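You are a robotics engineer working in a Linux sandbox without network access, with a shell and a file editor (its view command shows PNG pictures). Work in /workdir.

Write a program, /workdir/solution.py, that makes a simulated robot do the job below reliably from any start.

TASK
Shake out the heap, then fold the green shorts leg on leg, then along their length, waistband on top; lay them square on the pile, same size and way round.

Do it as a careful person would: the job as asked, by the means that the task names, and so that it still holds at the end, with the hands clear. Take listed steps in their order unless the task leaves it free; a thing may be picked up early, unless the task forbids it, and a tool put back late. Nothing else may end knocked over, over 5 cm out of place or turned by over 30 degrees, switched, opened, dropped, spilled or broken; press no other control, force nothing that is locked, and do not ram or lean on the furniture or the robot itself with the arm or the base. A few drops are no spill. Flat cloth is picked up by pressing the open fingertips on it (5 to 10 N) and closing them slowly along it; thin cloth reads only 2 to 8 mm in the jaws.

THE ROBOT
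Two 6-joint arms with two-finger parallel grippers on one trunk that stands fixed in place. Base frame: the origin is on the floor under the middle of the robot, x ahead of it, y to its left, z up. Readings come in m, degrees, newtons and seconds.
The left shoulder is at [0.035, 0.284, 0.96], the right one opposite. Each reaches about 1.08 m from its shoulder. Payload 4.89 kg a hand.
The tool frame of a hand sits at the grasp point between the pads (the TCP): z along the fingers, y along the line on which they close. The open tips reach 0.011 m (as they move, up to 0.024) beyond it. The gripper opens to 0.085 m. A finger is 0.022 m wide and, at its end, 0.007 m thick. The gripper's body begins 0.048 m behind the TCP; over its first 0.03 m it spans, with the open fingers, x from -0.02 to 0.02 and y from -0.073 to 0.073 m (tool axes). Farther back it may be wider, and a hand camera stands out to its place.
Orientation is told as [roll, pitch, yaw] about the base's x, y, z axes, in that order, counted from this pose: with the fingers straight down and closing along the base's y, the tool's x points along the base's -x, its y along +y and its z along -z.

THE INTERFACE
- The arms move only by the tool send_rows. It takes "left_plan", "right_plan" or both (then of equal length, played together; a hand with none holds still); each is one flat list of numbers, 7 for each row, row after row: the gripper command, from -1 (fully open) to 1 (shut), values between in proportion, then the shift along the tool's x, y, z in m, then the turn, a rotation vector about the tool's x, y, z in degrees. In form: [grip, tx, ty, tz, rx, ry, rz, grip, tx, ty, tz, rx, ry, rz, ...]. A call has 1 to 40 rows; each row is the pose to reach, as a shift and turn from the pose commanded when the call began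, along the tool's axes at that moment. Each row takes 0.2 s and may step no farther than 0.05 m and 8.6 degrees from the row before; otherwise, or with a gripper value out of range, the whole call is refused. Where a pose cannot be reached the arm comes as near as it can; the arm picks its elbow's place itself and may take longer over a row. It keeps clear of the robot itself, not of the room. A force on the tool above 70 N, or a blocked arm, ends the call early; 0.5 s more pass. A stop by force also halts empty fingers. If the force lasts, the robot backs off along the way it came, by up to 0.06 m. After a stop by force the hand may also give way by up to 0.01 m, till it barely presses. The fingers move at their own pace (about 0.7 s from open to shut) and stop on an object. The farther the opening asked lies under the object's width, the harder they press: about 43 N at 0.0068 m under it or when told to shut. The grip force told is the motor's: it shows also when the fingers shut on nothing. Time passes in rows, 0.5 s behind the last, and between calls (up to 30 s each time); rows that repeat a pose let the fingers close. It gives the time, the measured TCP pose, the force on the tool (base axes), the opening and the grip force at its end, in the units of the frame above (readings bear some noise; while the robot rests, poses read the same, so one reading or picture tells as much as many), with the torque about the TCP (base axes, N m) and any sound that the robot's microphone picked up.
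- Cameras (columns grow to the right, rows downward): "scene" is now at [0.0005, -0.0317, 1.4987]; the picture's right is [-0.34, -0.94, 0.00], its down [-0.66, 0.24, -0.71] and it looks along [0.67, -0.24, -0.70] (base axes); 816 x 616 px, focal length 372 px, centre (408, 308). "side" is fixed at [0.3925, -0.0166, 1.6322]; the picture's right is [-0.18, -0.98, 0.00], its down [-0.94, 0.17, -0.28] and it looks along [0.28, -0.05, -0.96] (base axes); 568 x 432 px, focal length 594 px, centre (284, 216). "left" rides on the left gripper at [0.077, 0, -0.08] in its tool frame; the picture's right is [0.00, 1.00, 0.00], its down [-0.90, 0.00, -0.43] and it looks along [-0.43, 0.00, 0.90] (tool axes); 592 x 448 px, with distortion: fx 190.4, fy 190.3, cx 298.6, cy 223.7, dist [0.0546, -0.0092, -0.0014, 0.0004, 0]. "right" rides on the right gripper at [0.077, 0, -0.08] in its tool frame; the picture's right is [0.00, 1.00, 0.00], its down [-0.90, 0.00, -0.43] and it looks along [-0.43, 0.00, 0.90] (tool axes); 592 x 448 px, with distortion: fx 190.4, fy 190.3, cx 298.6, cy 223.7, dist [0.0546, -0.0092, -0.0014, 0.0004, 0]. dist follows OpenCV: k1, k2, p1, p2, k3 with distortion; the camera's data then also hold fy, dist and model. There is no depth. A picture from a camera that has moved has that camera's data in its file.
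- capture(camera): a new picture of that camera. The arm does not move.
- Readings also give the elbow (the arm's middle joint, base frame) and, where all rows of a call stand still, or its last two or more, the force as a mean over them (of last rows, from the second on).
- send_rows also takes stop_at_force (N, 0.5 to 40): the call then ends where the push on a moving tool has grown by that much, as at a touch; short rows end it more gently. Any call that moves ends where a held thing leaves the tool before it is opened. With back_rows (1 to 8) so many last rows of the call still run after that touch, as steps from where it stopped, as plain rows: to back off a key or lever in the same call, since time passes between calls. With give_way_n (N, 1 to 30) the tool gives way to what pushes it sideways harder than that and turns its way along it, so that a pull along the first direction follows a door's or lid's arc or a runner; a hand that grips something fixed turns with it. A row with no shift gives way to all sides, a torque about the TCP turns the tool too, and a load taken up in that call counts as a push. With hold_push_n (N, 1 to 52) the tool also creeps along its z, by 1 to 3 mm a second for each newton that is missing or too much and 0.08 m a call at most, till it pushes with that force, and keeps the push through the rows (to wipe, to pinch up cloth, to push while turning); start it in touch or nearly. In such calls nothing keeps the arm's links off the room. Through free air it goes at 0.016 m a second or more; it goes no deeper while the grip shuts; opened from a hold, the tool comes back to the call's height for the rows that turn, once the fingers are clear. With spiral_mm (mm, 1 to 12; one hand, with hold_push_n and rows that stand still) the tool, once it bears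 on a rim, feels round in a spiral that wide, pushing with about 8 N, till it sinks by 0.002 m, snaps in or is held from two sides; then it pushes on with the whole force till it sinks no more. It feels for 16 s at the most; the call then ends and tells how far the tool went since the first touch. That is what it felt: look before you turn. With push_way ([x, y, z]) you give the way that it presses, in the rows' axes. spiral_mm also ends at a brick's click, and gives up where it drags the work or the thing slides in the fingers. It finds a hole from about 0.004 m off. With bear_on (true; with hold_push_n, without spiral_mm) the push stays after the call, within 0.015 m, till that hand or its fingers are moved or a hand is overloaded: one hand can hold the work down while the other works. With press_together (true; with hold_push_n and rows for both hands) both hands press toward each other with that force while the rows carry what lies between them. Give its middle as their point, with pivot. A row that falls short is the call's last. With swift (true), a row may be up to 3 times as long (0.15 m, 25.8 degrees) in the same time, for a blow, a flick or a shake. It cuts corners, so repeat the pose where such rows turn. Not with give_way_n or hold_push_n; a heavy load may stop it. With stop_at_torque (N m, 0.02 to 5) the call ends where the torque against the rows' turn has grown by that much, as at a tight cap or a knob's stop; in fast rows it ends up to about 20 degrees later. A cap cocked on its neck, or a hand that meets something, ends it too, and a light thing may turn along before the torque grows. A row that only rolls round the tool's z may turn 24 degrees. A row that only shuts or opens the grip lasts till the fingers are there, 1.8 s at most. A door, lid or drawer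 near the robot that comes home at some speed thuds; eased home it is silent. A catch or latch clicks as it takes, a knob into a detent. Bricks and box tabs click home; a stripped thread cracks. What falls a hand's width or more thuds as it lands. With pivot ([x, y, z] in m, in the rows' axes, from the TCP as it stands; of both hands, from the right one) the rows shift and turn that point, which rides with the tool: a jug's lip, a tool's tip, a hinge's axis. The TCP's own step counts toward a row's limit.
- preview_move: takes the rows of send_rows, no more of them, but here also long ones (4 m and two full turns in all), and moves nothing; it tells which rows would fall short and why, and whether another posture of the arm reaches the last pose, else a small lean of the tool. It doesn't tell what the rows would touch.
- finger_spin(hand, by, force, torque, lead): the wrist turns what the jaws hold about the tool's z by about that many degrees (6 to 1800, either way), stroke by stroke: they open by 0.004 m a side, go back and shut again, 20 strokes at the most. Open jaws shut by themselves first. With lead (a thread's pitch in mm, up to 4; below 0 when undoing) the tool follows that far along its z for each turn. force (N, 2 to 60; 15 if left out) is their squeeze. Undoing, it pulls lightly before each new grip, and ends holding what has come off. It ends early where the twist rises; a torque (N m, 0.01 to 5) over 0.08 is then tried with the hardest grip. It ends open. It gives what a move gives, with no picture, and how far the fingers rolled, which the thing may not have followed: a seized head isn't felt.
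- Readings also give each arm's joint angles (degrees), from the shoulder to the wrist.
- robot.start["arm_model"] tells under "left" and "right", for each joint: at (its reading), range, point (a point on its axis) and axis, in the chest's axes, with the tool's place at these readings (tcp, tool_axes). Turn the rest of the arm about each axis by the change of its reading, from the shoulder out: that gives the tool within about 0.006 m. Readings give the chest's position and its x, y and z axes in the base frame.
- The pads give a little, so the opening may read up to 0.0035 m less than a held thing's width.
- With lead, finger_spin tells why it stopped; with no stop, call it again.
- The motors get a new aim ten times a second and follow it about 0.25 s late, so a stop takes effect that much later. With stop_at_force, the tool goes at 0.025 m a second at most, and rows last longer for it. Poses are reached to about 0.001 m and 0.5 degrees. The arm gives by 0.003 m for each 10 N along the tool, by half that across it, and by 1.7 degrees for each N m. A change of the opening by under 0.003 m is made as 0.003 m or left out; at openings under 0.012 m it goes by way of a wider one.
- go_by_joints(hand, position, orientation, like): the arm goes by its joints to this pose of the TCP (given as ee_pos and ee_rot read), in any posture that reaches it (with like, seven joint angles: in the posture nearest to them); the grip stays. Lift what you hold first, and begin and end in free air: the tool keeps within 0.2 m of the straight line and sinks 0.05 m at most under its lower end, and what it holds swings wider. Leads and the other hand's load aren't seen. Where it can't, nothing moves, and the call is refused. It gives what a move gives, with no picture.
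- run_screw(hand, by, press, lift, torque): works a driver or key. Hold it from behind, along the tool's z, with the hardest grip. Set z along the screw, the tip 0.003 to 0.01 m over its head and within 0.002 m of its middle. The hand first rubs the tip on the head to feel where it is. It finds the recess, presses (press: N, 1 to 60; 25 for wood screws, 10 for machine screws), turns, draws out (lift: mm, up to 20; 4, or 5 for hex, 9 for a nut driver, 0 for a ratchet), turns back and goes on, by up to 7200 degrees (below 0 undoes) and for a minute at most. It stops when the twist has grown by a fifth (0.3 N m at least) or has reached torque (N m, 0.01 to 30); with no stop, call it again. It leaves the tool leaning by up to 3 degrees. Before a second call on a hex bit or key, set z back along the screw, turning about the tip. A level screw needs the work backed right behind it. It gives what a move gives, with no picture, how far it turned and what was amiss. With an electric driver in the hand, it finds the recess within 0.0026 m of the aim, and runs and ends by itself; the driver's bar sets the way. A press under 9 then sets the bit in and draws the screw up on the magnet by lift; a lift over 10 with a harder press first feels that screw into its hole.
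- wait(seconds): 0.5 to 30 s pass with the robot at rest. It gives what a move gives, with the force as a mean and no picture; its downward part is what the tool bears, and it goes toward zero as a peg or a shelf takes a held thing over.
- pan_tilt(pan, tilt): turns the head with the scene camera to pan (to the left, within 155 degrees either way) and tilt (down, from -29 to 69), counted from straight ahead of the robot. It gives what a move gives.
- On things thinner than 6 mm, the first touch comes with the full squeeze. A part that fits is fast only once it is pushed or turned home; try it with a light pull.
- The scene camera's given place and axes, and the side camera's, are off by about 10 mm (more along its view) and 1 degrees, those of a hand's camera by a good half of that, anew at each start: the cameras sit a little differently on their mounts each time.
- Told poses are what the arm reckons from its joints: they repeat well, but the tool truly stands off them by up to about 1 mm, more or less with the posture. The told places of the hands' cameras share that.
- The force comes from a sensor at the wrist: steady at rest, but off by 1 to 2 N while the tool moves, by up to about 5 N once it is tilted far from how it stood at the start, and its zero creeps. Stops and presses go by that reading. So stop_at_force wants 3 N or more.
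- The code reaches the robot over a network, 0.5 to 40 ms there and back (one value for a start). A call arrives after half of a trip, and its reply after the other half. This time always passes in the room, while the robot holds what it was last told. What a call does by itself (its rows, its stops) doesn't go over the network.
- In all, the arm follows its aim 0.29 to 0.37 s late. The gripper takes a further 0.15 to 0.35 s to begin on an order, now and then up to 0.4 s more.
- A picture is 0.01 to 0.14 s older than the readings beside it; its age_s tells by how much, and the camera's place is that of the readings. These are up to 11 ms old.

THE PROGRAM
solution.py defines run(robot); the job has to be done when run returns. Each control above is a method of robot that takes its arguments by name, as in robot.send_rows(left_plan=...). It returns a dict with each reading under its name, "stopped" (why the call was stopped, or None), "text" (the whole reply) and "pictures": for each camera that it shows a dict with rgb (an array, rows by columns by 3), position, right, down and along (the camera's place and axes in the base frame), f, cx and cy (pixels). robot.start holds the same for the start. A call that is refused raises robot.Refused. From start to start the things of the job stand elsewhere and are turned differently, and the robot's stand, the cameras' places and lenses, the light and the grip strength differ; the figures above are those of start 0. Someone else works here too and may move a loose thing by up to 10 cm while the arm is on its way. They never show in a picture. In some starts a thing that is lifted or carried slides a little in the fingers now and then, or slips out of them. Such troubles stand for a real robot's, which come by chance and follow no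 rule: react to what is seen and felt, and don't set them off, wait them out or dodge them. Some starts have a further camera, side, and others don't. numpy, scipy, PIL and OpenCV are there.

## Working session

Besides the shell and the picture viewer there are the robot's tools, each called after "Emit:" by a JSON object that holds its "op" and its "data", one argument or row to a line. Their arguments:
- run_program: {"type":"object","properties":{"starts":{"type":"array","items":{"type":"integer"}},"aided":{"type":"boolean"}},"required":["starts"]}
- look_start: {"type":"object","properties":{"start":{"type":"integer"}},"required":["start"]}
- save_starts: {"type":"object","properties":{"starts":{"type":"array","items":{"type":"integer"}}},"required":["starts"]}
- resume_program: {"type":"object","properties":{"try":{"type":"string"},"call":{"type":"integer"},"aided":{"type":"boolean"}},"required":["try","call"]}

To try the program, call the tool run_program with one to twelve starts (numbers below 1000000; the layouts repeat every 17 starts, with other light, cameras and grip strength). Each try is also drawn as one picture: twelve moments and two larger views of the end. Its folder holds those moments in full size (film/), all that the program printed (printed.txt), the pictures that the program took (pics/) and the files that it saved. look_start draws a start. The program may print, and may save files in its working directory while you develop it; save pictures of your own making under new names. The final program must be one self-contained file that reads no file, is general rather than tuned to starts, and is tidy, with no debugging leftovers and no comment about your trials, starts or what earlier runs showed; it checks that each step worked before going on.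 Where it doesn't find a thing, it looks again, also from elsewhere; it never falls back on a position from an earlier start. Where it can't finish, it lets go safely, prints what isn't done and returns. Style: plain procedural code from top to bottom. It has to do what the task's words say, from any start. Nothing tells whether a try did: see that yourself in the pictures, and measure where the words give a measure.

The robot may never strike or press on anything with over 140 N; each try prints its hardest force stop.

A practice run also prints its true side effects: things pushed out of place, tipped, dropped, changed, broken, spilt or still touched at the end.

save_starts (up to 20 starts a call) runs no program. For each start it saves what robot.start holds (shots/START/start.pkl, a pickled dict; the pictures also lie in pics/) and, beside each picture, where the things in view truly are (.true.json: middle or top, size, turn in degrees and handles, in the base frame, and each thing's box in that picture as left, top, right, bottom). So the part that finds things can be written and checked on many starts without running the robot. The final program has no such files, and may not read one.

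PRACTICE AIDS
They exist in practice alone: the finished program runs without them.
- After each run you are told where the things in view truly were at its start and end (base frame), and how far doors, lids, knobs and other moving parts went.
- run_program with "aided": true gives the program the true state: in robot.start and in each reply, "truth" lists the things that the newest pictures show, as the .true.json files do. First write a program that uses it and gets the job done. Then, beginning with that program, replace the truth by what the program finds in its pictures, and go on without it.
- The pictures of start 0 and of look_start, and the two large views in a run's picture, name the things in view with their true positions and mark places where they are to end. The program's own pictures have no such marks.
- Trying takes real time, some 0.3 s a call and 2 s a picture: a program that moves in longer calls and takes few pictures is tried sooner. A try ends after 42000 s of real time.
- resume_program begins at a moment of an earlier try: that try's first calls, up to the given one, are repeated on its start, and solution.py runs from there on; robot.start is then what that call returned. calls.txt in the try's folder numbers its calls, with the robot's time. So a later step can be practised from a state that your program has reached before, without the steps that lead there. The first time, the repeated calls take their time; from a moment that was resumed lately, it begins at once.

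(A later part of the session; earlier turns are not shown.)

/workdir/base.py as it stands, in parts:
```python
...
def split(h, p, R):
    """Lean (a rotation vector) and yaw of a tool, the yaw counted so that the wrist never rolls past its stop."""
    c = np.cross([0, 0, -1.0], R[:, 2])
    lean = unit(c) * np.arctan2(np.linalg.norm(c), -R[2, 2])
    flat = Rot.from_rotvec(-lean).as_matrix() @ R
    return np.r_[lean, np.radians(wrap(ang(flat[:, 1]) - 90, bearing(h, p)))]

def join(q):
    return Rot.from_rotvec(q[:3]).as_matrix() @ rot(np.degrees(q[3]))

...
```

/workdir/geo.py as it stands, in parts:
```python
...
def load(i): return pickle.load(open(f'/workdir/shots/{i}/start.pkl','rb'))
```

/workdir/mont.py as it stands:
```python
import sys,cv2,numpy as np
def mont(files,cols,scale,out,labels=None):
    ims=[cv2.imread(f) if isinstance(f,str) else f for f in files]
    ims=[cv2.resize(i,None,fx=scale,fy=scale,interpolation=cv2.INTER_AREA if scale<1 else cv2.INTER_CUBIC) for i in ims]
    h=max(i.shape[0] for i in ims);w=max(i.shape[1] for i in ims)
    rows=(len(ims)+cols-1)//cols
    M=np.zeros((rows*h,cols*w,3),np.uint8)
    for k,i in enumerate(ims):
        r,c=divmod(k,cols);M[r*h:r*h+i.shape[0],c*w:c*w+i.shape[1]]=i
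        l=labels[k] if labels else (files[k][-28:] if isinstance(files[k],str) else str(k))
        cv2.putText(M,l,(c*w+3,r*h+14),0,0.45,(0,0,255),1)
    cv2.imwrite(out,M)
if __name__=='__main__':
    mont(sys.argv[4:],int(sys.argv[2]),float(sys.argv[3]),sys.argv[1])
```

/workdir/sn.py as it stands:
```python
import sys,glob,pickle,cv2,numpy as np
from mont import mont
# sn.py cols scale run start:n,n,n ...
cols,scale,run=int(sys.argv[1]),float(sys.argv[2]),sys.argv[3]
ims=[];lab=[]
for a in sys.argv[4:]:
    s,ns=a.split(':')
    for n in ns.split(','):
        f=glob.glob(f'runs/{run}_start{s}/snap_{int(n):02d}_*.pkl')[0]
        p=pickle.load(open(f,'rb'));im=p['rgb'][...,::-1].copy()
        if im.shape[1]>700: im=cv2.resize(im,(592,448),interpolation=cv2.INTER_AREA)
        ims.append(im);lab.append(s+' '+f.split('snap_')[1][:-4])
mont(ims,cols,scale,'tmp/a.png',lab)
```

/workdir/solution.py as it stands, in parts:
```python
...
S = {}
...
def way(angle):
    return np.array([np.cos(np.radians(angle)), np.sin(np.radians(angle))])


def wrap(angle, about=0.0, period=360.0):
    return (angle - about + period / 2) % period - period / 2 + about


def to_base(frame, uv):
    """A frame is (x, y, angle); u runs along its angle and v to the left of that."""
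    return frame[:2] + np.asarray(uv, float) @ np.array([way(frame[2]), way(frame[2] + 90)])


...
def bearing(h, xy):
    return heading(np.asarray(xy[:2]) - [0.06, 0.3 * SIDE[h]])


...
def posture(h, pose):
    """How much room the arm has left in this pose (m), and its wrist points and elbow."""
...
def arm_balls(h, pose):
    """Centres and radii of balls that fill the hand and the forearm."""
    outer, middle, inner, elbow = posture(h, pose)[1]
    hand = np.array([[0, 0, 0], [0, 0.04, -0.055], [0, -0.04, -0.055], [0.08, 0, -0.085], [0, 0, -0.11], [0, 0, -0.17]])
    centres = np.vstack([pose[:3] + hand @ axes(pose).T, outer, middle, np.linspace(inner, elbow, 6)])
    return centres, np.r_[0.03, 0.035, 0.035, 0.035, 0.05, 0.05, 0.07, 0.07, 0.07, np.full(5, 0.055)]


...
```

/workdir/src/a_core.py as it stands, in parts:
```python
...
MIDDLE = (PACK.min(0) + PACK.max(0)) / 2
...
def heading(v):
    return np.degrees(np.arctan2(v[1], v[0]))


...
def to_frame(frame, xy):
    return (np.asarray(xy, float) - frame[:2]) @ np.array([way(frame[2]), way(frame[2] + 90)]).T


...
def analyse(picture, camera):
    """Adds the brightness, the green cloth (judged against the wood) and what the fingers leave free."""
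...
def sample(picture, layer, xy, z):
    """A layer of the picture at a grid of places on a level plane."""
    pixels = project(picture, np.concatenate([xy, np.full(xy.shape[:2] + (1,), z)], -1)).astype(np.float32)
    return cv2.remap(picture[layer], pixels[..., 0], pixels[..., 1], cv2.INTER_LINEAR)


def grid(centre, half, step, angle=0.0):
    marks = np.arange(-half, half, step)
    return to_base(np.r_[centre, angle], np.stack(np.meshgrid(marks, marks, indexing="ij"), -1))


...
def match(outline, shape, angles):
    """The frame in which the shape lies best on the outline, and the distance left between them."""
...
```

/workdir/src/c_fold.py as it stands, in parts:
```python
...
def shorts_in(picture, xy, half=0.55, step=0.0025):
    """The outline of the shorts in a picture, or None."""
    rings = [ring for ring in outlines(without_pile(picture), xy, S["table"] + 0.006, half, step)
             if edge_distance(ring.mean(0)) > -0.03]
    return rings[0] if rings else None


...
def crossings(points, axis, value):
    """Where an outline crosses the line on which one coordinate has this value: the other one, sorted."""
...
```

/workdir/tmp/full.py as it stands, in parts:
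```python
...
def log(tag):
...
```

View /workdir/tmp/a.png

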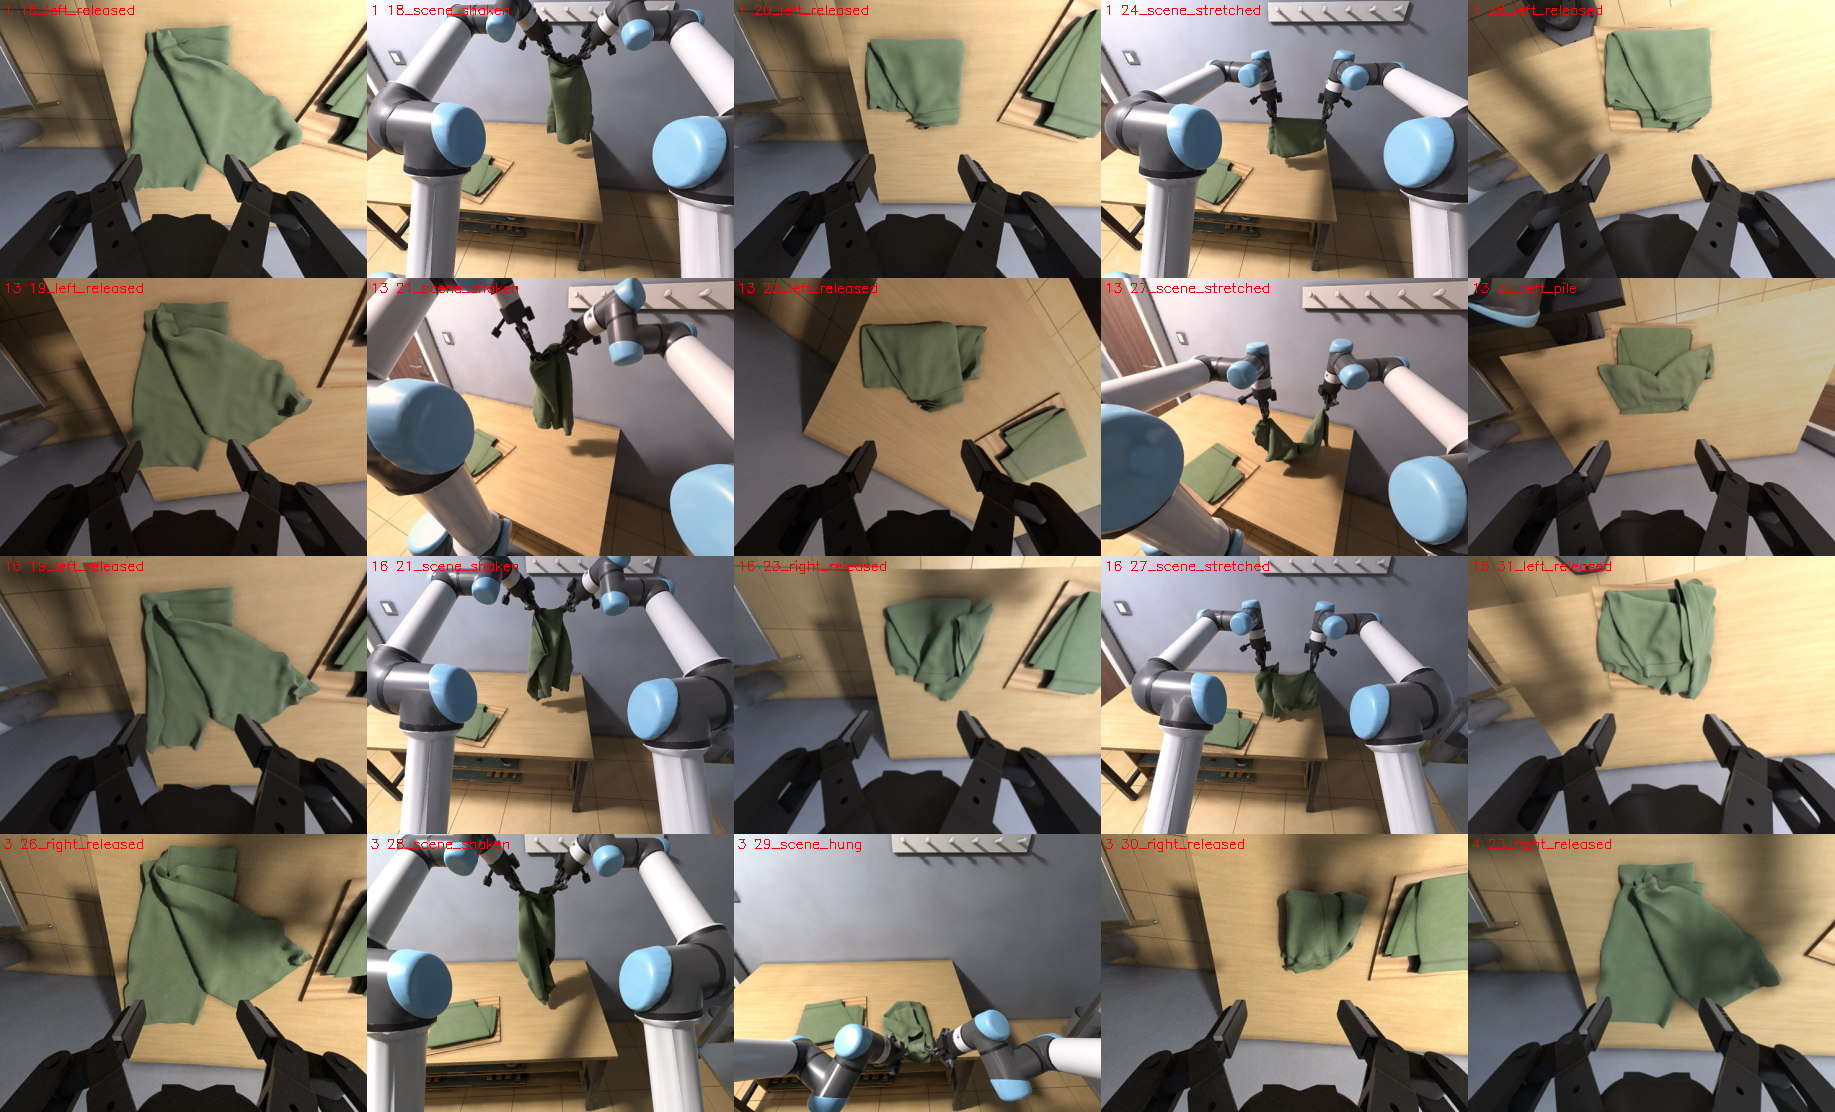

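```bash
cd /workdir && python sn.py 6 0.52 010 7:8,10,11,13,14,16 14:10,12,13,15,16,18 12:20,22,23,25,26,28 5:15,16,17,28,29,30 4:10,11,12 2:8,10,13
```

```text
(no output)
```

View /workdir/tmp/a.png

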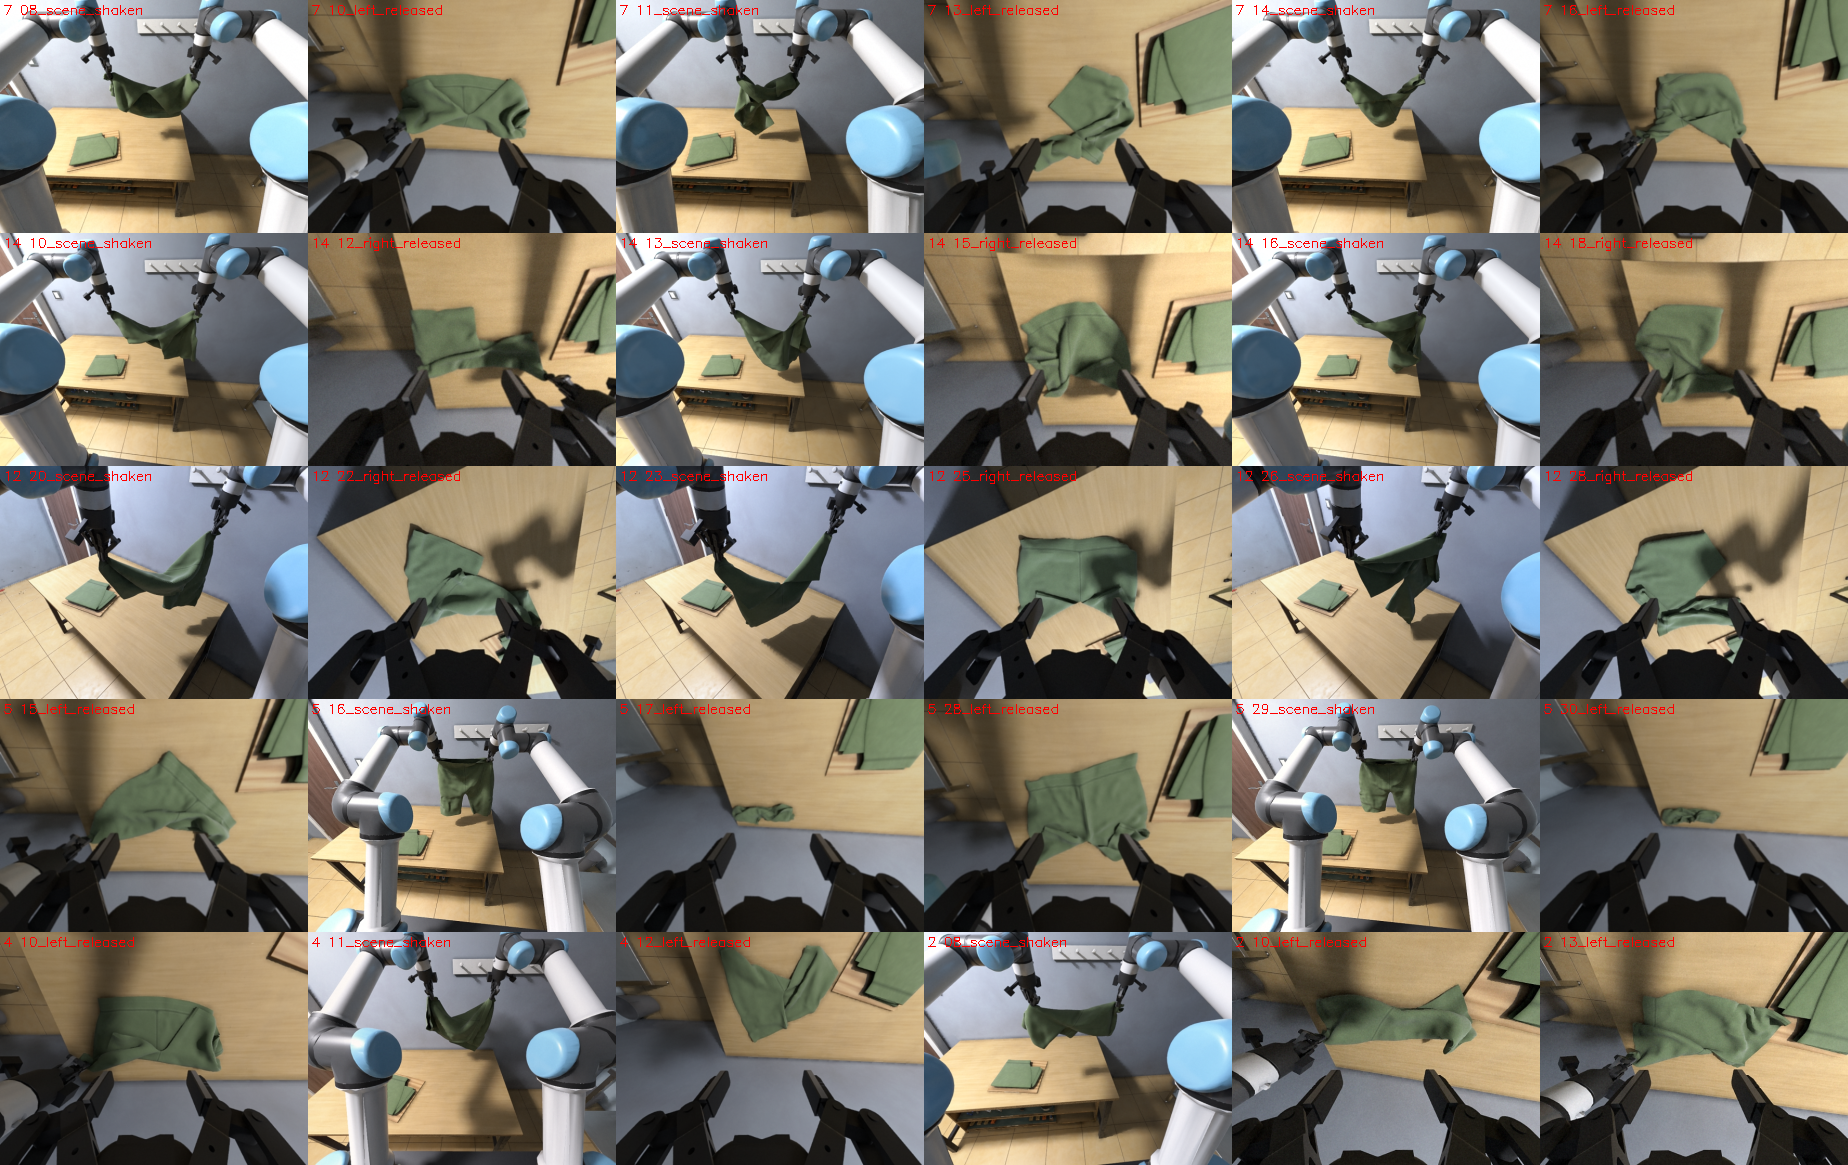

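```bash
cd /workdir && grep -E '^\[survey' runs/010_start*/log.txt | sed -E 's/ real.*//; s/runs.010_//; s/.log.txt:.survey level//' ; cat > tmp/held.py <<'E'
import glob,pickle,sys,numpy as np
run=sys.argv[1]
for s in sys.argv[2].split(','):
    fs=sorted(glob.glob(f'runs/{run}_start{s}/snap_*.pkl'));out=[]
    for i,f in enumerate(fs):
        if 'scene_shaken' not in f: continue
        p=pickle.load(open(f,'rb'));r=p['reading'];t=p['truth']
        c=np.array(t['own_corners']+[t['neck']]);o=f.split('snap_')[1][:2]+':'
        for h in ('left','right'):
            if r[h+'_gripper_width']>0.02: o+=' -';continue
            d=np.linalg.norm(c-r[h+'_ee_pos'],axis=1);o+=' %s%.0f'%(['H','h','W','w','N'][d.argmin()],d.min()*100)
        if '-' not in o: o+=' s%.0f'%(100*np.linalg.norm(np.subtract(r['left_ee_pos'],r['right_ee_pos'])))
        out.append(o)
    print(s,' | '.join(out))
E
python tmp/held.py 010 0,1,2,3,4,5,7,10,12,13,14,16
```

```text
start0 0.75 pile [0.479 0.724 1.902] edges [(1, 1.17), (-179, -0.4), (-89, 0.28)] work [0.71 0.05]]
start1 0.76 pile [  0.572   0.715 -14.441] edges [(0, 1.21), (180, -0.47), (-90, 0.17)] work [0.74 0.08]]
start10 0.77 pile [0.249 0.381 9.935] edges [(0, 0.98), (180, -0.18), (-90, 0.49)] work [ 0.59 -0.19]]
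start12 0.74 pile [  0.921   0.546 -28.817] edges [(135, -0.2), (-135, -0.13), (-45, 0.97)] work [ 0.69 -0.07]]
start13 0.75 pile [ 0.376  0.919 -8.575] edges [(0, 1.02), (180, -0.25), (-90, 0.03)] work [0.56 0.24]]
start14 0.75 pile [0.627 0.665 7.757] edges [(0, 1.31), (180, -0.55), (-90, 0.17)] work [0.79 0.07]]
start16 0.77 pile [ 0.635  0.714 -8.199] edges [(0, 1.36), (180, -0.57), (-90, 0.18)] work [0.81 0.06]]
start2 0.77 pile [ 0.63   0.527 -7.409] edges [(0, 1.27), (180, -0.51), (-90, 0.32)] work [ 0.77 -0.07]]
start3 0.77 pile [ 0.497  0.53  11.136] edges [(0, 1.22), (180, -0.46), (-90, 0.31)] work [ 0.76 -0.03]]
start4 0.77 pile [  0.412   0.7   -15.702] edges [(0, 1.04), (180, -0.26), (-90, 0.32)] work [0.69 0.01]]
start5 0.75 pile [0.498 0.68  1.946] edges [(0, 1.23), (180, -0.46), (-90, 0.23)] work [0.75 0.06]]
start7 0.74 pile [ 0.491  0.572 17.153] edges [(0, 1.2), (180, -0.45), (-90, 0.21)] work [0.77 0.04]]
0 06: H13 - | 08: H13 h8 s48 | 11: w4 W4 s33 | 16: N4 w4 s14
1 06: H17 - | 08: - h5 | 10: H16 h6 s50 | 13: w3 W4 s33 | 18: N2 W3 s12
2 06: H11 - | 08: H9 W4 s43 | 11: H23 W4 s44 | 14: w13 W4 s30 | 17: H5 W4 s36 | 22: H9 - | 24: H15 w5 s43 | 27: H14 N12 s34 | 30: H13 W13 s34 | 33: H14 N10 s31
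3 06: H12 - | 09: - W7 | 11: H3 W8 s50 | 14: H3 h3 s50 | 17: w4 h3 s50 | 20: H3 h3 s50 | 23: w4 W4 s34 | 28: N2 w2 s14
4 06: H9 - | 08: H11 h6 s47 | 11: H20 W4 s36 | 15: H5 - | 17: H7 h3 s50 | 20: w3 W4 s34
5 06: H13 - | 11: W12 - | 13: W12 H2 s48 | 16: W2 w2 s33 | 21: W2 - | 23: W2 H4 s46 | 26: h21 H3 s41 | 29: W3 w4 s34
7 06: H8 - | 08: H12 h8 s45 | 11: N3 h8 s29 | 14: H6 h6 s41 | 17: w3 h6 s34 | 22: H3 - | 24: H3 W4 s50 | 27: H3 h4 s50 | 30: H3 W8 s48 | 33: H3 h3 s49
10 06: - h10 | 08: H14 h9 s50 | 11: H14 N4 s36 | 14: H14 h4 s48 | 17: H14 W8 s37 | 22: - H8 | 24: h10 H11 s50 | 27: W4 H11 s48
12 06: - H13 | 08: h6 H13 s46 | 11: W4 w2 s33 | 18: h4 - | 20: h5 w3 s50 | 23: h5 H3 s50 | 26: h2 W11 s41 | 29: h2 H15 s42
13 06: H12 - | 08: - W5 | 10: H5 W5 s50 | 13: H5 h2 s50 | 16: w4 W4 s34 | 21: N4 W3 s12
14 06: H11 - | 08: - W7 | 10: H3 W7 s50 | 13: H3 h22 s41 | 16: H3 N7 s40 | 19: H3 h16 s45 | 24: H3 - | 26: H3 W3 s50 | 29: H3 h1 s50 | 32: H3 W4 s50 | 35: H3 h5 s48
16 06: H11 - | 08: - W2 | 10: H4 W2 s50 | 13: H3 h3 s50 | 16: w2 W5 s33 | 21: N3 w1 s13
```

```bash
cd /workdir && grep -E '^\[(stretched|shaken|released|see flat|waist)' runs/010_start5/log.txt | sed -n 6,12p | cut -c1-200; python sn.py 6 0.52 010 3:14,16,20,22 13:13,15 7:27,29,33,35 16:13,15 14:29,31,35,37 4:17,19 3:11,13 16:10,12 13:10,12
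```

```text
[released] real 3204 t 113.2 | l [0.808, 0.077, 1.021, -0.1, 0.0, 0.2] f [0.4, -0.4, -0.2] w 0.0852 | r [0.97, -0.172, 1.0, 54.948, 19.856, 0.307] f [-0.6, 0.3, -0.2] w 0.0848
[stretched 0.342 6.3] real 3759 t 133.0 | l [0.86, 0.242, 1.358, -90.156, 37.267, -2.787] f [0.0, -7.3, -3.4] w 0.0029 | r [0.861, -0.099, 1.357, 90.49, 43.717, 7.778] f [-0.2, 7.0, -1.7] w 0.0048
[shaken] real 3851 t 136.5 | l [0.861, 0.238, 1.362, -90.088, 37.373, -2.636] f [0.0, -1.4, -3.9] w 0.0029 | r [0.861, -0.097, 1.361, 89.629, 44.122, 7.239] f [-0.1, 1.6, -1.0] w 0.0048
[released] real 4000 t 143.0 | l [1.035, 0.236, 1.37, -89.713, 89.65, -5.189] f [0.2, 2.2, -3.6] w 0.0348 | r [1.025, -0.097, 1.343, 90.442, 83.223, 16.759] f [0.2, -0.3, -1.0] w 0.0348
[see flat 0.059] real 4019 t 148.7 | l [0.892, 0.079, 1.212, 0.052, 28.414, -8.136] f [0.1, -1.0, -1.8] w 0.0852 | r [0.52, -0.39, 1.101, 44.799, -0.496, -0.352] f [-1.1, -0.2, -0.3] w 0.0348
[shaken] real 4587 t 175.8 | l [0.71, -0.054, 1.518, -49.553, 51.987, -28.288] f [-0.1, 0.2, -5.6] w 0.0043 | r [0.52, -0.39, 1.1, 45.2, -0.141, -0.0] f [-0.4, 0.2, 0.1] w 0.0848
[shaken] real 5146 t 190.8 | l [0.66, 0.291, 1.301, -54.868, 14.945, -0.203] f [-0.3, -1.7, -2.4] w 0.0040 | r [0.662, -0.169, 1.298, 54.819, 14.638, -0.088] f [-1.0, 1.2, -1.0] w 0.0036
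```

View /workdir/tmp/a.png

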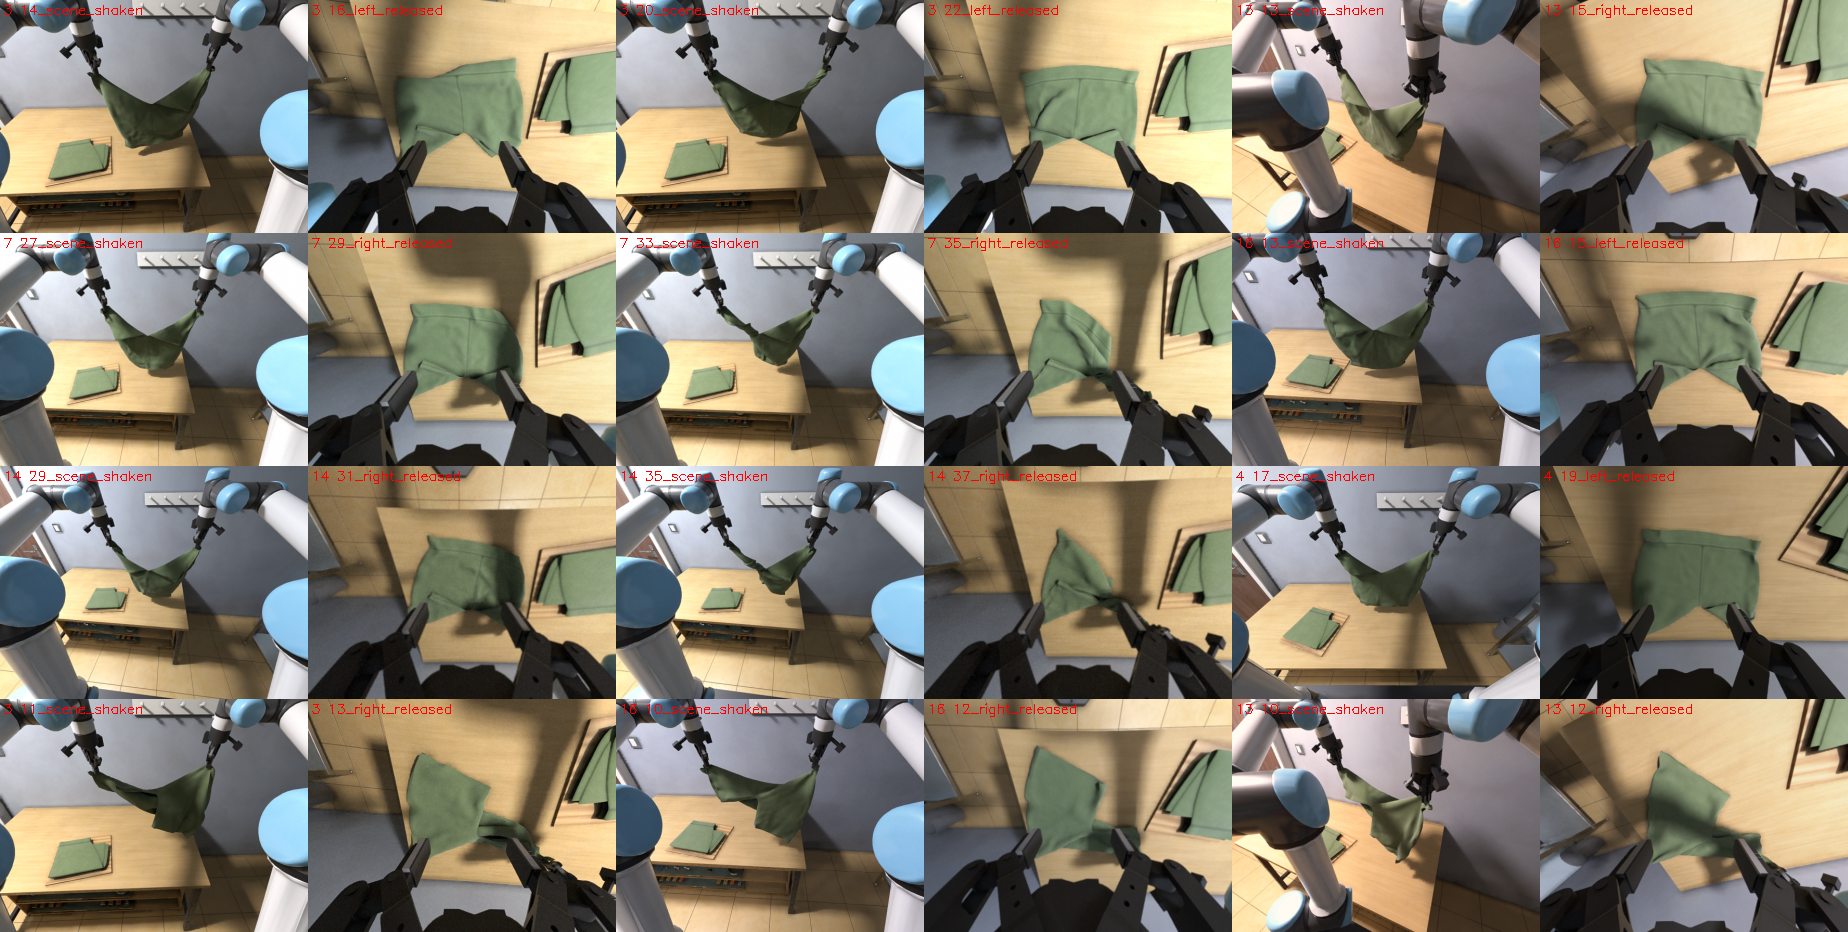

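```bash
cd /workdir && grep -nE ' 1(3[5-9]|4[0-4])\.[0-9]' runs/010_start5/calls.txt | cut -c1-420 | head -8; grep -E '^\[edge' runs/010_start12/log.txt | cut -c1-62 | sed -n 1,14p; grep -n "def spread" -A22 tmp/c_fold_v1.py | grep -n -E "span|stretch" | head
```

```text
65:65 136.5 s send_rows
66:66 136.5 s capture
67:67 139.0 s send_rows
68:68 141.3 s send_rows
69:69 143.0 s send_rows
[edge 0.88 seam 0.89 chord 0.371 crook 0.017 filled 1.00] real
[edge 0.96 seam 0.97 chord 0.372 crook 0.013 filled 1.00] real
[edge -0.04 seam 0.41 chord 0.412 crook 0.050 filled 1.00] rea
[edge 0.73 seam 0.84 chord 0.382 crook 0.039 filled 1.00] real
[edge -1.03 seam 0.37 chord 0.372 crook 0.085 filled 0.95] rea
8:193-    span = float(np.clip(length - 0.13, 0.32, 0.52))
12:197-    go(pair(frame, 0.12, span, 0.56, 55))
15:200-    go(pair(frame, 0, span, 0.46, 55), pair(frame, 0.33, span, 0.22, 55), pair(frame, 0.43, span - 0.05, 0.07, 55))
```

```bash
cd /workdir && cat > tmp/fe.py <<'E'
import sys;sys.path.insert(0,'/workdir')
import numpy as np, solution as so
from solution import *
S['table']=0.74
for lean in (0,15,30,45,60,75):
    r=[d for d in np.arange(.3,1.2,.005) if posture('left',np.r_[.06+d,.42,.76,0,lean,0])[0]>0]
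    print('lean',lean,round(r[0],3),round(r[-1],3))
def options(h,xy,z,most):
    out=[]
    for ang in range(0,360,15):
        for lean in ([0] if ang==0 else [])+list(range(15,most+1,15)):
            yaw=wrap(ang,bearing(h,xy),180)
            for y in (yaw,):
                p=np.r_[xy,.74+z,y,lean*way(ang)]
                if posture(h,p)[0]>0: out.append((lean,ang,p,arm_balls(h,p)))
    return out
def best(l,r,z,most):
    A,B=options('left',l,z,most),options('right',r,z,most);res=(-1,)
    for a in A:
        for b in B:
            g=(np.linalg.norm(a[3][0][:,None]-b[3][0],axis=2)-a[3][1][:,None]-b[3][1]).min()
            if g>res[0]: res=(round(float(g),3),a[:2],b[:2])
    return res
for xw in (.98,.9,.8):
  for y0 in (-.05,.05,.15):
    for a in (-10,0,10,20):
        f=np.r_[xw,y0,a]
        P=lambda u,v:to_base(f,[-u,v])
        print(xw,y0,a,'pinch30',best(P(.025,.17),P(.40,.26),.02,30),'45',best(P(.025,.17),P(.40,.26),.02,45)[0],'end',best(P(.025,-.17),P(.40,-.27),.03,60)[0],'near x %.2f'%P(.4,.26)[0])
E
time python tmp/fe.py
```

```text
lean 0 0.305 0.905
lean 15 0.365 0.965
lean 30 0.425 1.015
lean 45 0.475 1.045
lean 60 0.51 1.05
lean 75 0.535 1.035
0.98 -0.05 -10 pinch30 (0.1, (30, 300), (30, 75)) 45 0.142 end -1 near x 0.63
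0.98 -0.05 0 pinch30 (0.173, (30, 285), (30, 60)) 45 0.216 end -1 near x 0.58
0.98 -0.05 10 pinch30 (0.237, (30, 270), (30, 60)) 45 0.264 end -1 near x 0.54
0.98 -0.05 20 pinch30 (0.296, (30, 255), (30, 45)) 45 0.303 end -1 near x 0.52
0.98 0.05 -10 pinch30 (0.077, (30, 285), (30, 90)) 45 0.134 end 0.225 near x 0.63
0.98 0.05 0 pinch30 (0.148, (30, 285), (30, 75)) 45 0.204 end 0.221 near x 0.58
0.98 0.05 10 pinch30 (0.22, (30, 270), (30, 75)) 45 0.266 end -1 near x 0.54
0.98 0.05 20 pinch30 (0.282, (30, 255), (30, 60)) 45 0.303 end -1 near x 0.52
0.98 0.15 -10 pinch30 (-1,) 45 -1 end 0.292 near x 0.63
0.98 0.15 0 pinch30 (0.114, (30, 285), (30, 90)) 45 0.176 end 0.287 near x 0.58
0.98 0.15 10 pinch30 (0.186, (30, 285), (30, 75)) 45 0.244 end 0.284 near x 0.54
0.98 0.15 20 pinch30 (0.253, (30, 270), (30, 75)) 45 0.293 end 0.253 near x 0.52
0.9 -0.05 -10 pinch30 (0.134, (30, 270), (30, 75)) 45 0.191 end 0.278 near x 0.55
0.9 -0.05 0 pinch30 (0.205, (30, 270), (30, 60)) 45 0.261 end 0.275 near x 0.50
0.9 -0.05 10 pinch30 (0.267, (30, 255), (30, 60)) 45 0.305 end -1 near x 0.46
0.9 -0.05 20 pinch30 (0.311, (30, 240), (30, 30)) 45 0.318 end -1 near x 0.44
0.9 0.05 -10 pinch30 (0.105, (30, 270), (30, 75)) 45 0.176 end 0.307 near x 0.55
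0.9 0.05 0 pinch30 (0.176, (30, 270), (30, 75)) 45 0.244 end 0.302 near x 0.50
0.9 0.05 10 pinch30 (0.244, (30, 255), (30, 75)) 45 0.294 end 0.297 near x 0.46
0.9 0.05 20 pinch30 (0.296, (30, 255), (30, 45)) 45 0.318 end 0.292 near x 0.44
0.9 0.15 -10 pinch30 (-1,) 45 0.15 end 0.307 near x 0.55
0.9 0.15 0 pinch30 (0.143, (30, 270), (30, 75)) 45 0.21 end 0.318 near x 0.50
0.9 0.15 10 pinch30 (0.212, (30, 270), (30, 75)) 45 0.27 end 0.313 near x 0.46
0.9 0.15 20 pinch30 (0.272, (30, 255), (30, 60)) 45 0.314 end 0.307 near x 0.44
0.8 -0.05 -10 pinch30 (0.176, (30, 255), (30, 60)) 45 0.24 end 0.307 near x 0.45
0.8 -0.05 0 pinch30 (0.24, (30, 255), (30, 45)) 45 0.29 end 0.316 near x 0.40
0.8 -0.05 10 pinch30 (0.295, (30, 240), (30, 30)) 45 0.322 end 0.313 near x 0.36
0.8 -0.05 20 pinch30 (0.317, (30, 225), (30, 15)) 45 0.326 end 0.307 near x 0.34
0.8 0.05 -10 pinch30 (0.149, (30, 255), (30, 60)) 45 0.221 end 0.324 near x 0.45
0.8 0.05 0 pinch30 (0.214, (30, 255), (30, 60)) 45 0.276 end 0.328 near x 0.40
0.8 0.05 10 pinch30 (0.276, (30, 240), (30, 60)) 45 0.321 end 0.328 near x 0.36
0.8 0.05 20 pinch30 (0.311, (30, 225), (30, 30)) 45 0.326 end 0.328 near x 0.34
0.8 0.15 -10 pinch30 (0.123, (30, 255), (30, 45)) 45 0.188 end 0.328 near x 0.45
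0.8 0.15 0 pinch30 (0.182, (30, 255), (30, 60)) 45 0.252 end 0.328 near x 0.40
0.8 0.15 10 pinch30 (0.244, (30, 255), (30, 60)) 45 0.3 end 0.328 near x 0.36
0.8 0.15 20 pinch30 (0.298, (30, 240), (30, 45)) 45 0.326 end 0.328 near x 0.34
real	0m8.258s
user	0m7.861s
sys	0m0.146s
```

```bash
cd /workdir && cp solution.py tmp/sol_v2.py && cp src/c_fold.py tmp/c_fold_v2.py && cat > solution.py <<'E'
import time
def run(robot):
    print(time.strftime("%H:%M:%S"), list(robot.start["pictures"]))
    robot.wait(seconds=15)
    print(time.strftime("%H:%M:%S"))
E
```

```text
(no output)
```

Emit:
{"op": "resume_program", "data": {
  "try": "009_start0",
  "call": 20
}}

```text
start 0: the program ran to its end; ended at 51 s after 1 calls; force stops 0; side effects: shorts board was pushed out of place; picture: runs/011_start0/film.png
truly, at the start (base frame, m): green hiking shorts middle [0.713, -0.07, 0.773], its own corners (two of the hem, then the upper outer ends) [[0.668, -0.052, 0.741], [0.653, -0.168, 0.741], [0.758, -0.201, 0.745], [0.809, -0.059, 0.743]], the middle of its top edge [0.721, -0.149, 0.741], 19% lying open
truly, at the end (base frame, m): green hiking shorts middle [0.713, -0.07, 0.773], its own corners (two of the hem, then the upper outer ends) [[0.668, -0.052, 0.741], [0.653, -0.168, 0.741], [0.758, -0.201, 0.745], [0.809, -0.059, 0.743]], the middle of its top edge [0.721, -0.149, 0.741], 19% lying open; pile board middle [0.674, 0.482, 0.744], turned -87.0 degrees; folded green shorts middle [0.67, 0.477, 0.773], turned -86.0 degrees; folded green shorts middle [0.663, 0.477, 0.757], turned -89.0 degrees
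17:59:13 []
18:00:01
```

Emit:
{"op": "resume_program", "data": {
  "try": "009_start6",
  "call": 20
}}

```text
start 6: the program ran to its end; ended at 52 s after 1 calls; force stops 0; side effects: shorts board was pushed out of place; picture: runs/012_start6/film.png
truly, at the start (base frame, m): green hiking shorts middle [0.702, 0.03, 0.773], its own corners (two of the hem, then the upper outer ends) [[0.656, 0.047, 0.741], [0.645, -0.07, 0.741], [0.751, -0.1, 0.745], [0.798, 0.044, 0.743]], the middle of its top edge [0.712, -0.049, 0.741], 19% lying open
truly, at the end (base frame, m): green hiking shorts middle [0.702, 0.03, 0.773], its own corners (two of the hem, then the upper outer ends) [[0.656, 0.047, 0.741], [0.645, -0.07, 0.741], [0.751, -0.1, 0.745], [0.798, 0.044, 0.743]], the middle of its top edge [0.712, -0.049, 0.741], 19% lying open; pile board middle [0.719, 0.468, 0.744], turned -72.0 degrees; folded green shorts middle [0.717, 0.462, 0.773], turned -71.0 degrees; folded green shorts middle [0.705, 0.471, 0.757], turned -74.0 degrees
18:03:43 []
18:04:37
```

```bash
cd /workdir && python - <<'E'
import re
prev=0;pr=0
L=open('runs/010_start13/log.txt').read().split('\n')
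ev=[(float(m[3]),int(m[2]),m[1][:14]) for l in L for m in [re.match(r'\[(.*?)\] real (\d+) t ([\d.]+)',l)] if m]
out=[]
for t,r,n in ev:
    if t-prev>0.2: out.append('%s +%.1f(%d)'%(n,t-prev,r-pr));prev,pr=t,r
print('; '.join(out))
E
awk '{print $2,substr($4,1,4)}' runs/010_start13/calls.txt | sed -n 12,62p | tr '\n' ';'
```

```text
stop stopped i +11.6(44); touched 0.7409 +1.3(6); pile [ 0.376   +4.1(16); survey level 0 +2.2(9); see heap +4.3(16); at +5.4(181); pinched +3.1(236); shaken +7.4(364); at +8.0(347); pinched +7.7(414); shaken +9.0(332); at +7.5(232); pinched +7.7(284); shaken +5.3(183); spread +5.1(164); released +3.5(116); see spread +3.4(142); at +3.1(90); pinched +7.5(301); shaken +5.1(168); spread +5.1(165); released +3.7(127); see spread +3.5(122); released +3.5(53); at +4.5(27); pinched +7.3(273); stretched 0.34 +6.0(213); shaken +3.8(112); released +9.6(250); see flat 0.213 +4.2(14); edge 0.92 seam +3.3(10); at +3.1(21); pinched +3.5(117); released +7.7(208); see half [-0.0 +1.7(7); at +4.5(28); pinched +7.1(320); shaken +6.5(207); legs laid +4.3(142); released +8.7(319); see pack error +4.3(21); pile [ 0.375   +4.1(14); at +4.9(16); pushed [-0.099 +2.7(15); pile [ 0.276   +4.8(16); at +4.3(21); pinched +8.9(288); stretched 0.29 +3.2(77); over pile +3.3(74); on pile +2.5(50); released +3.1(45); pile [ 0.327   +4.1(12); pile [ 0.33    +1.6(5); at +4.8(16); pushed [0.102  +2.7(50); pile [ 0.429   +4.8(24); pile [ 0.434   +1.6(6)
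19.2 pan_;23.5 send;23.5 capt;26.6 send;28.9 send;32.0 send;36.8 send;39.4 send;39.4 capt;44.3 send;44.3 capt;46.0 send;47.4 send;55.1 send;57.2 send;61.5 send;64.1 send;64.1 capt;68.5 send;68.5 capt;70.3 send;71.6 send;79.3 send;82.9 send;84.6 send;84.6 capt;89.7 send;89.7 capt;91.5 send;93.2 send;96.6 send;96.6 capt;98.4 send;99.7 send;107.2 send;110.8 send;112.3 send;112.3 capt;117.4 send;117.5 capt;119.4 send;121.1 send;124.6 send;124.6 capt;126.5 send;128.1 send;131.3 send;132.6 send;139.9 send;143.9 send;145.0 send;
```

```bash
cd /workdir && python - <<'E'
import re,glob,numpy as np
rows=[]
for s in (0,1,3,4,12,13,16):
    L=[l for l in open(f'runs/010_start{s}/log.txt') if l.startswith(('[at]','[pinched]'))]
    for a,b in zip(L,L[1:]):
        if not(a.startswith('[at]') and b.startswith('[pinched')): continue
        P=lambda l:(float(re.search(r' t ([\d.]+)',l)[1]),[(eval(m[0]),eval(m[1]),float(m[2])) for m in re.findall(r'\| . (\[.*?\]) f (\[.*?\]) w ([\d.-]+)',l)])
        (ta,A),(tb,B)=P(a),P(b)
        o='%d dt %.1f'%(s,tb-ta)
        for x,y in zip(A,B):
            if x[2]>0.03 and y[2]<0.03: o+=' | z %.0f->%.0f lean %.0f fz %.1f->%.1f w %.0f'%((x[0][2]-.74)*1e3,(y[0][2]-.74)*1e3,np.hypot(*x[0][4:]),x[1][2],y[1][2],y[2]*1e3)
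            elif x[2]<0.03: o+=' | holds'
        rows.append(o)
print('\n'.join(rows[:24]))
E
```

```text
0 dt 7.2 | z 28->26 lean 0 fz 0.9->7.1 w 7
0 dt 3.5 | holds | z 28->28 lean 0 fz 1.4->8.6 w 7
0 dt 4.0 | z 27->27 lean 0 fz 0.7->7.2 w 9 | z 27->27 lean 0 fz 0.9->7.3 w 10
0 dt 3.6 | z 26->27 lean 0 fz 1.6->5.8 w 5
0 dt 7.3 | z 33->32 lean 22 fz 4.4->7.2 w 4 | z 32->29 lean 22 fz 1.2->8.0 w 7
0 dt 4.4 | z 36->33 lean 5 fz 1.3->8.0 w 7 | z 36->27 lean 5 fz 0.9->7.4 w 2
1 dt 2.7 | z 29->33 lean 0 fz 4.1->7.9 w 6
1 dt 4.3 | holds | z 28->29 lean 0 fz 0.9->7.8 w 8
1 dt 4.1 | z 28->28 lean 0 fz 1.4->6.9 w 8 | holds
1 dt 7.6 | z 26->28 lean 0 fz 0.0->6.4 w 8 | z 27->27 lean 0 fz 0.2->6.9 w 10
1 dt 3.0 | z 27->29 lean 0 fz 2.3->7.9 w 7
1 dt 7.3 | z 32->34 lean 22 fz -0.3->8.0 w 4 | z 32->29 lean 22 fz 0.5->7.7 w 6
1 dt 3.9 | z 31->36 lean 15 fz 0.7->11.1 w 12 | z 30->29 lean 15 fz 0.3->8.0 w 4
3 dt 3.0 | z 28->27 lean 0 fz 1.0->7.0 w 5
3 dt 3.7 | holds | z 29->31 lean 0 fz 2.3->7.4 w 12
3 dt 7.9 | z 27->27 lean 0 fz 0.5->6.2 w 4 | holds
3 dt 4.4 | holds | z 28->27 lean 0 fz -0.3->5.8 w 4
3 dt 7.4 | z 28->28 lean 0 fz 0.6->7.3 w 7 | holds
3 dt 7.6 | z 28->28 lean 0 fz 1.2->7.3 w 6 | holds
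3 dt 3.5 | z 27->27 lean 0 fz 0.8->6.4 w 10 | z 27->27 lean 0 fz 0.4->8.6 w 10
3 dt 2.6 | z 27->30 lean 0 fz 3.0->8.8 w 7
3 dt 7.7 | z 33->29 lean 22 fz 0.6->7.0 w 6 | z 33->29 lean 22 fz 1.0->8.5 w 14
4 dt 7.7 | z 28->25 lean 0 fz 1.2->8.1 w 7
4 dt 3.5 | holds | z 28->30 lean 0 fz 1.2->8.1 w 6
```

```bash
cd /workdir && cat > tmp/fl.py <<'E'
import sys,glob,pickle;sys.path.insert(0,'/workdir');sys.path.insert(0,'/workdir/tmp')
import numpy as np,cv2, sol_v2 as so
from sol_v2 import *
so.log=lambda *a:0;so.dev_waist=lambda *a:0
def load(s,n):
    f=glob.glob(f'runs/010_start{s}/snap_{n:02d}_*')[0];p=pickle.load(open(f,'rb'));S.update(p['S']);return so.analyse(p,f.split('_')[-2]),p['truth']
for s,n in ((0,12),(1,14),(3,24),(4,21),(12,12),(13,17),(16,17)):
    p,t=load(s,n);c=np.array(t['own_corners'])[:,:2];W=c[2:];H=c[:2]
    a=heading(W[0]-W[1])+90
    if way(a)@(H.mean(0)-W.mean(0))<0:a+=180
    f=np.r_[W.mean(0),a];uv=to_frame(f,shorts_in(p,to_base(f,[.24,0])))
    print(s,'W %.3f'%np.linalg.norm(W[0]-W[1]),'H',to_frame(f,H).round(3).tolist(),[ (u,crossings(uv,0,u)[[0,-1]].round(3).tolist()) for u in (.1,.2,.275,.35,.42)],'len %.3f'%uv[:,0].max(),'crotch %.3f'%crossings(uv,1,crossings(uv,0,.4)[1:3].mean())[-1])
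from mont import mont
ims=[]
for s in (0,2,10,12,13,14):
    p,t=load(s,4);m=to_base(S['pile'],MIDDLE);xy=grid(m,.8,.005)[::-1,::-1]
    im=sample(p,'rgb',xy,.74)[...,::-1].copy();ims.append(im)
mont(ims,6,1,'tmp/a.png')
E
python tmp/fl.py
```

```text
0 W 0.370 H [[0.415, 0.318], [0.464, -0.247]] [(0.1, [-0.213, 0.261]), (0.2, [-0.239, 0.3]), (0.275, [-0.241, 0.326]), (0.35, [-0.253, 0.337]), (0.42, [-0.246, 0.163])] len 0.470 crotch 0.260
1 W 0.368 H [[0.447, 0.271], [0.435, -0.285]] [(0.1, [-0.233, 0.222]), (0.2, [-0.266, 0.257]), (0.275, [-0.294, 0.269]), (0.35, [-0.298, 0.279]), (0.42, [-0.292, 0.277])] len 0.441 crotch 0.254
3 W 0.370 H [[0.412, 0.289], [0.443, -0.274]] [(0.1, [-0.213, 0.253]), (0.2, [-0.243, 0.278]), (0.275, [-0.258, 0.311]), (0.35, [-0.274, 0.307]), (0.42, [-0.276, 0.317])] len 0.449 crotch 0.242
4 W 0.358 H [[0.462, 0.281], [0.434, -0.29]] [(0.1, [-0.23, 0.222]), (0.2, [-0.268, 0.255]), (0.275, [-0.286, 0.267]), (0.35, [-0.3, 0.282]), (0.42, [-0.305, 0.282])] len 0.477 crotch 0.269
12 W 0.370 H [[0.458, -0.258], [0.437, 0.31]] [(0.1, [-0.218, 0.227]), (0.2, [-0.249, 0.263]), (0.275, [-0.26, 0.286]), (0.35, [-0.269, 0.299]), (0.42, [-0.276, 0.304])] len 0.458 crotch 0.270
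13 W 0.379 H [[0.399, 0.31], [0.454, -0.258]] [(0.1, [-0.218, 0.245]), (0.2, [-0.24, 0.28]), (0.275, [-0.247, 0.307]), (0.35, [-0.263, 0.305]), (0.42, [-0.262, -0.016])] len 0.462 crotch 0.251
16 W 0.374 H [[0.451, 0.282], [0.462, -0.21]] [(0.1, [-0.175, 0.239]), (0.2, [-0.191, 0.273]), (0.275, [-0.201, 0.291]), (0.35, [-0.215, 0.293]), (0.42, [-0.221, 0.303])] len 0.457 crotch 0.254
```

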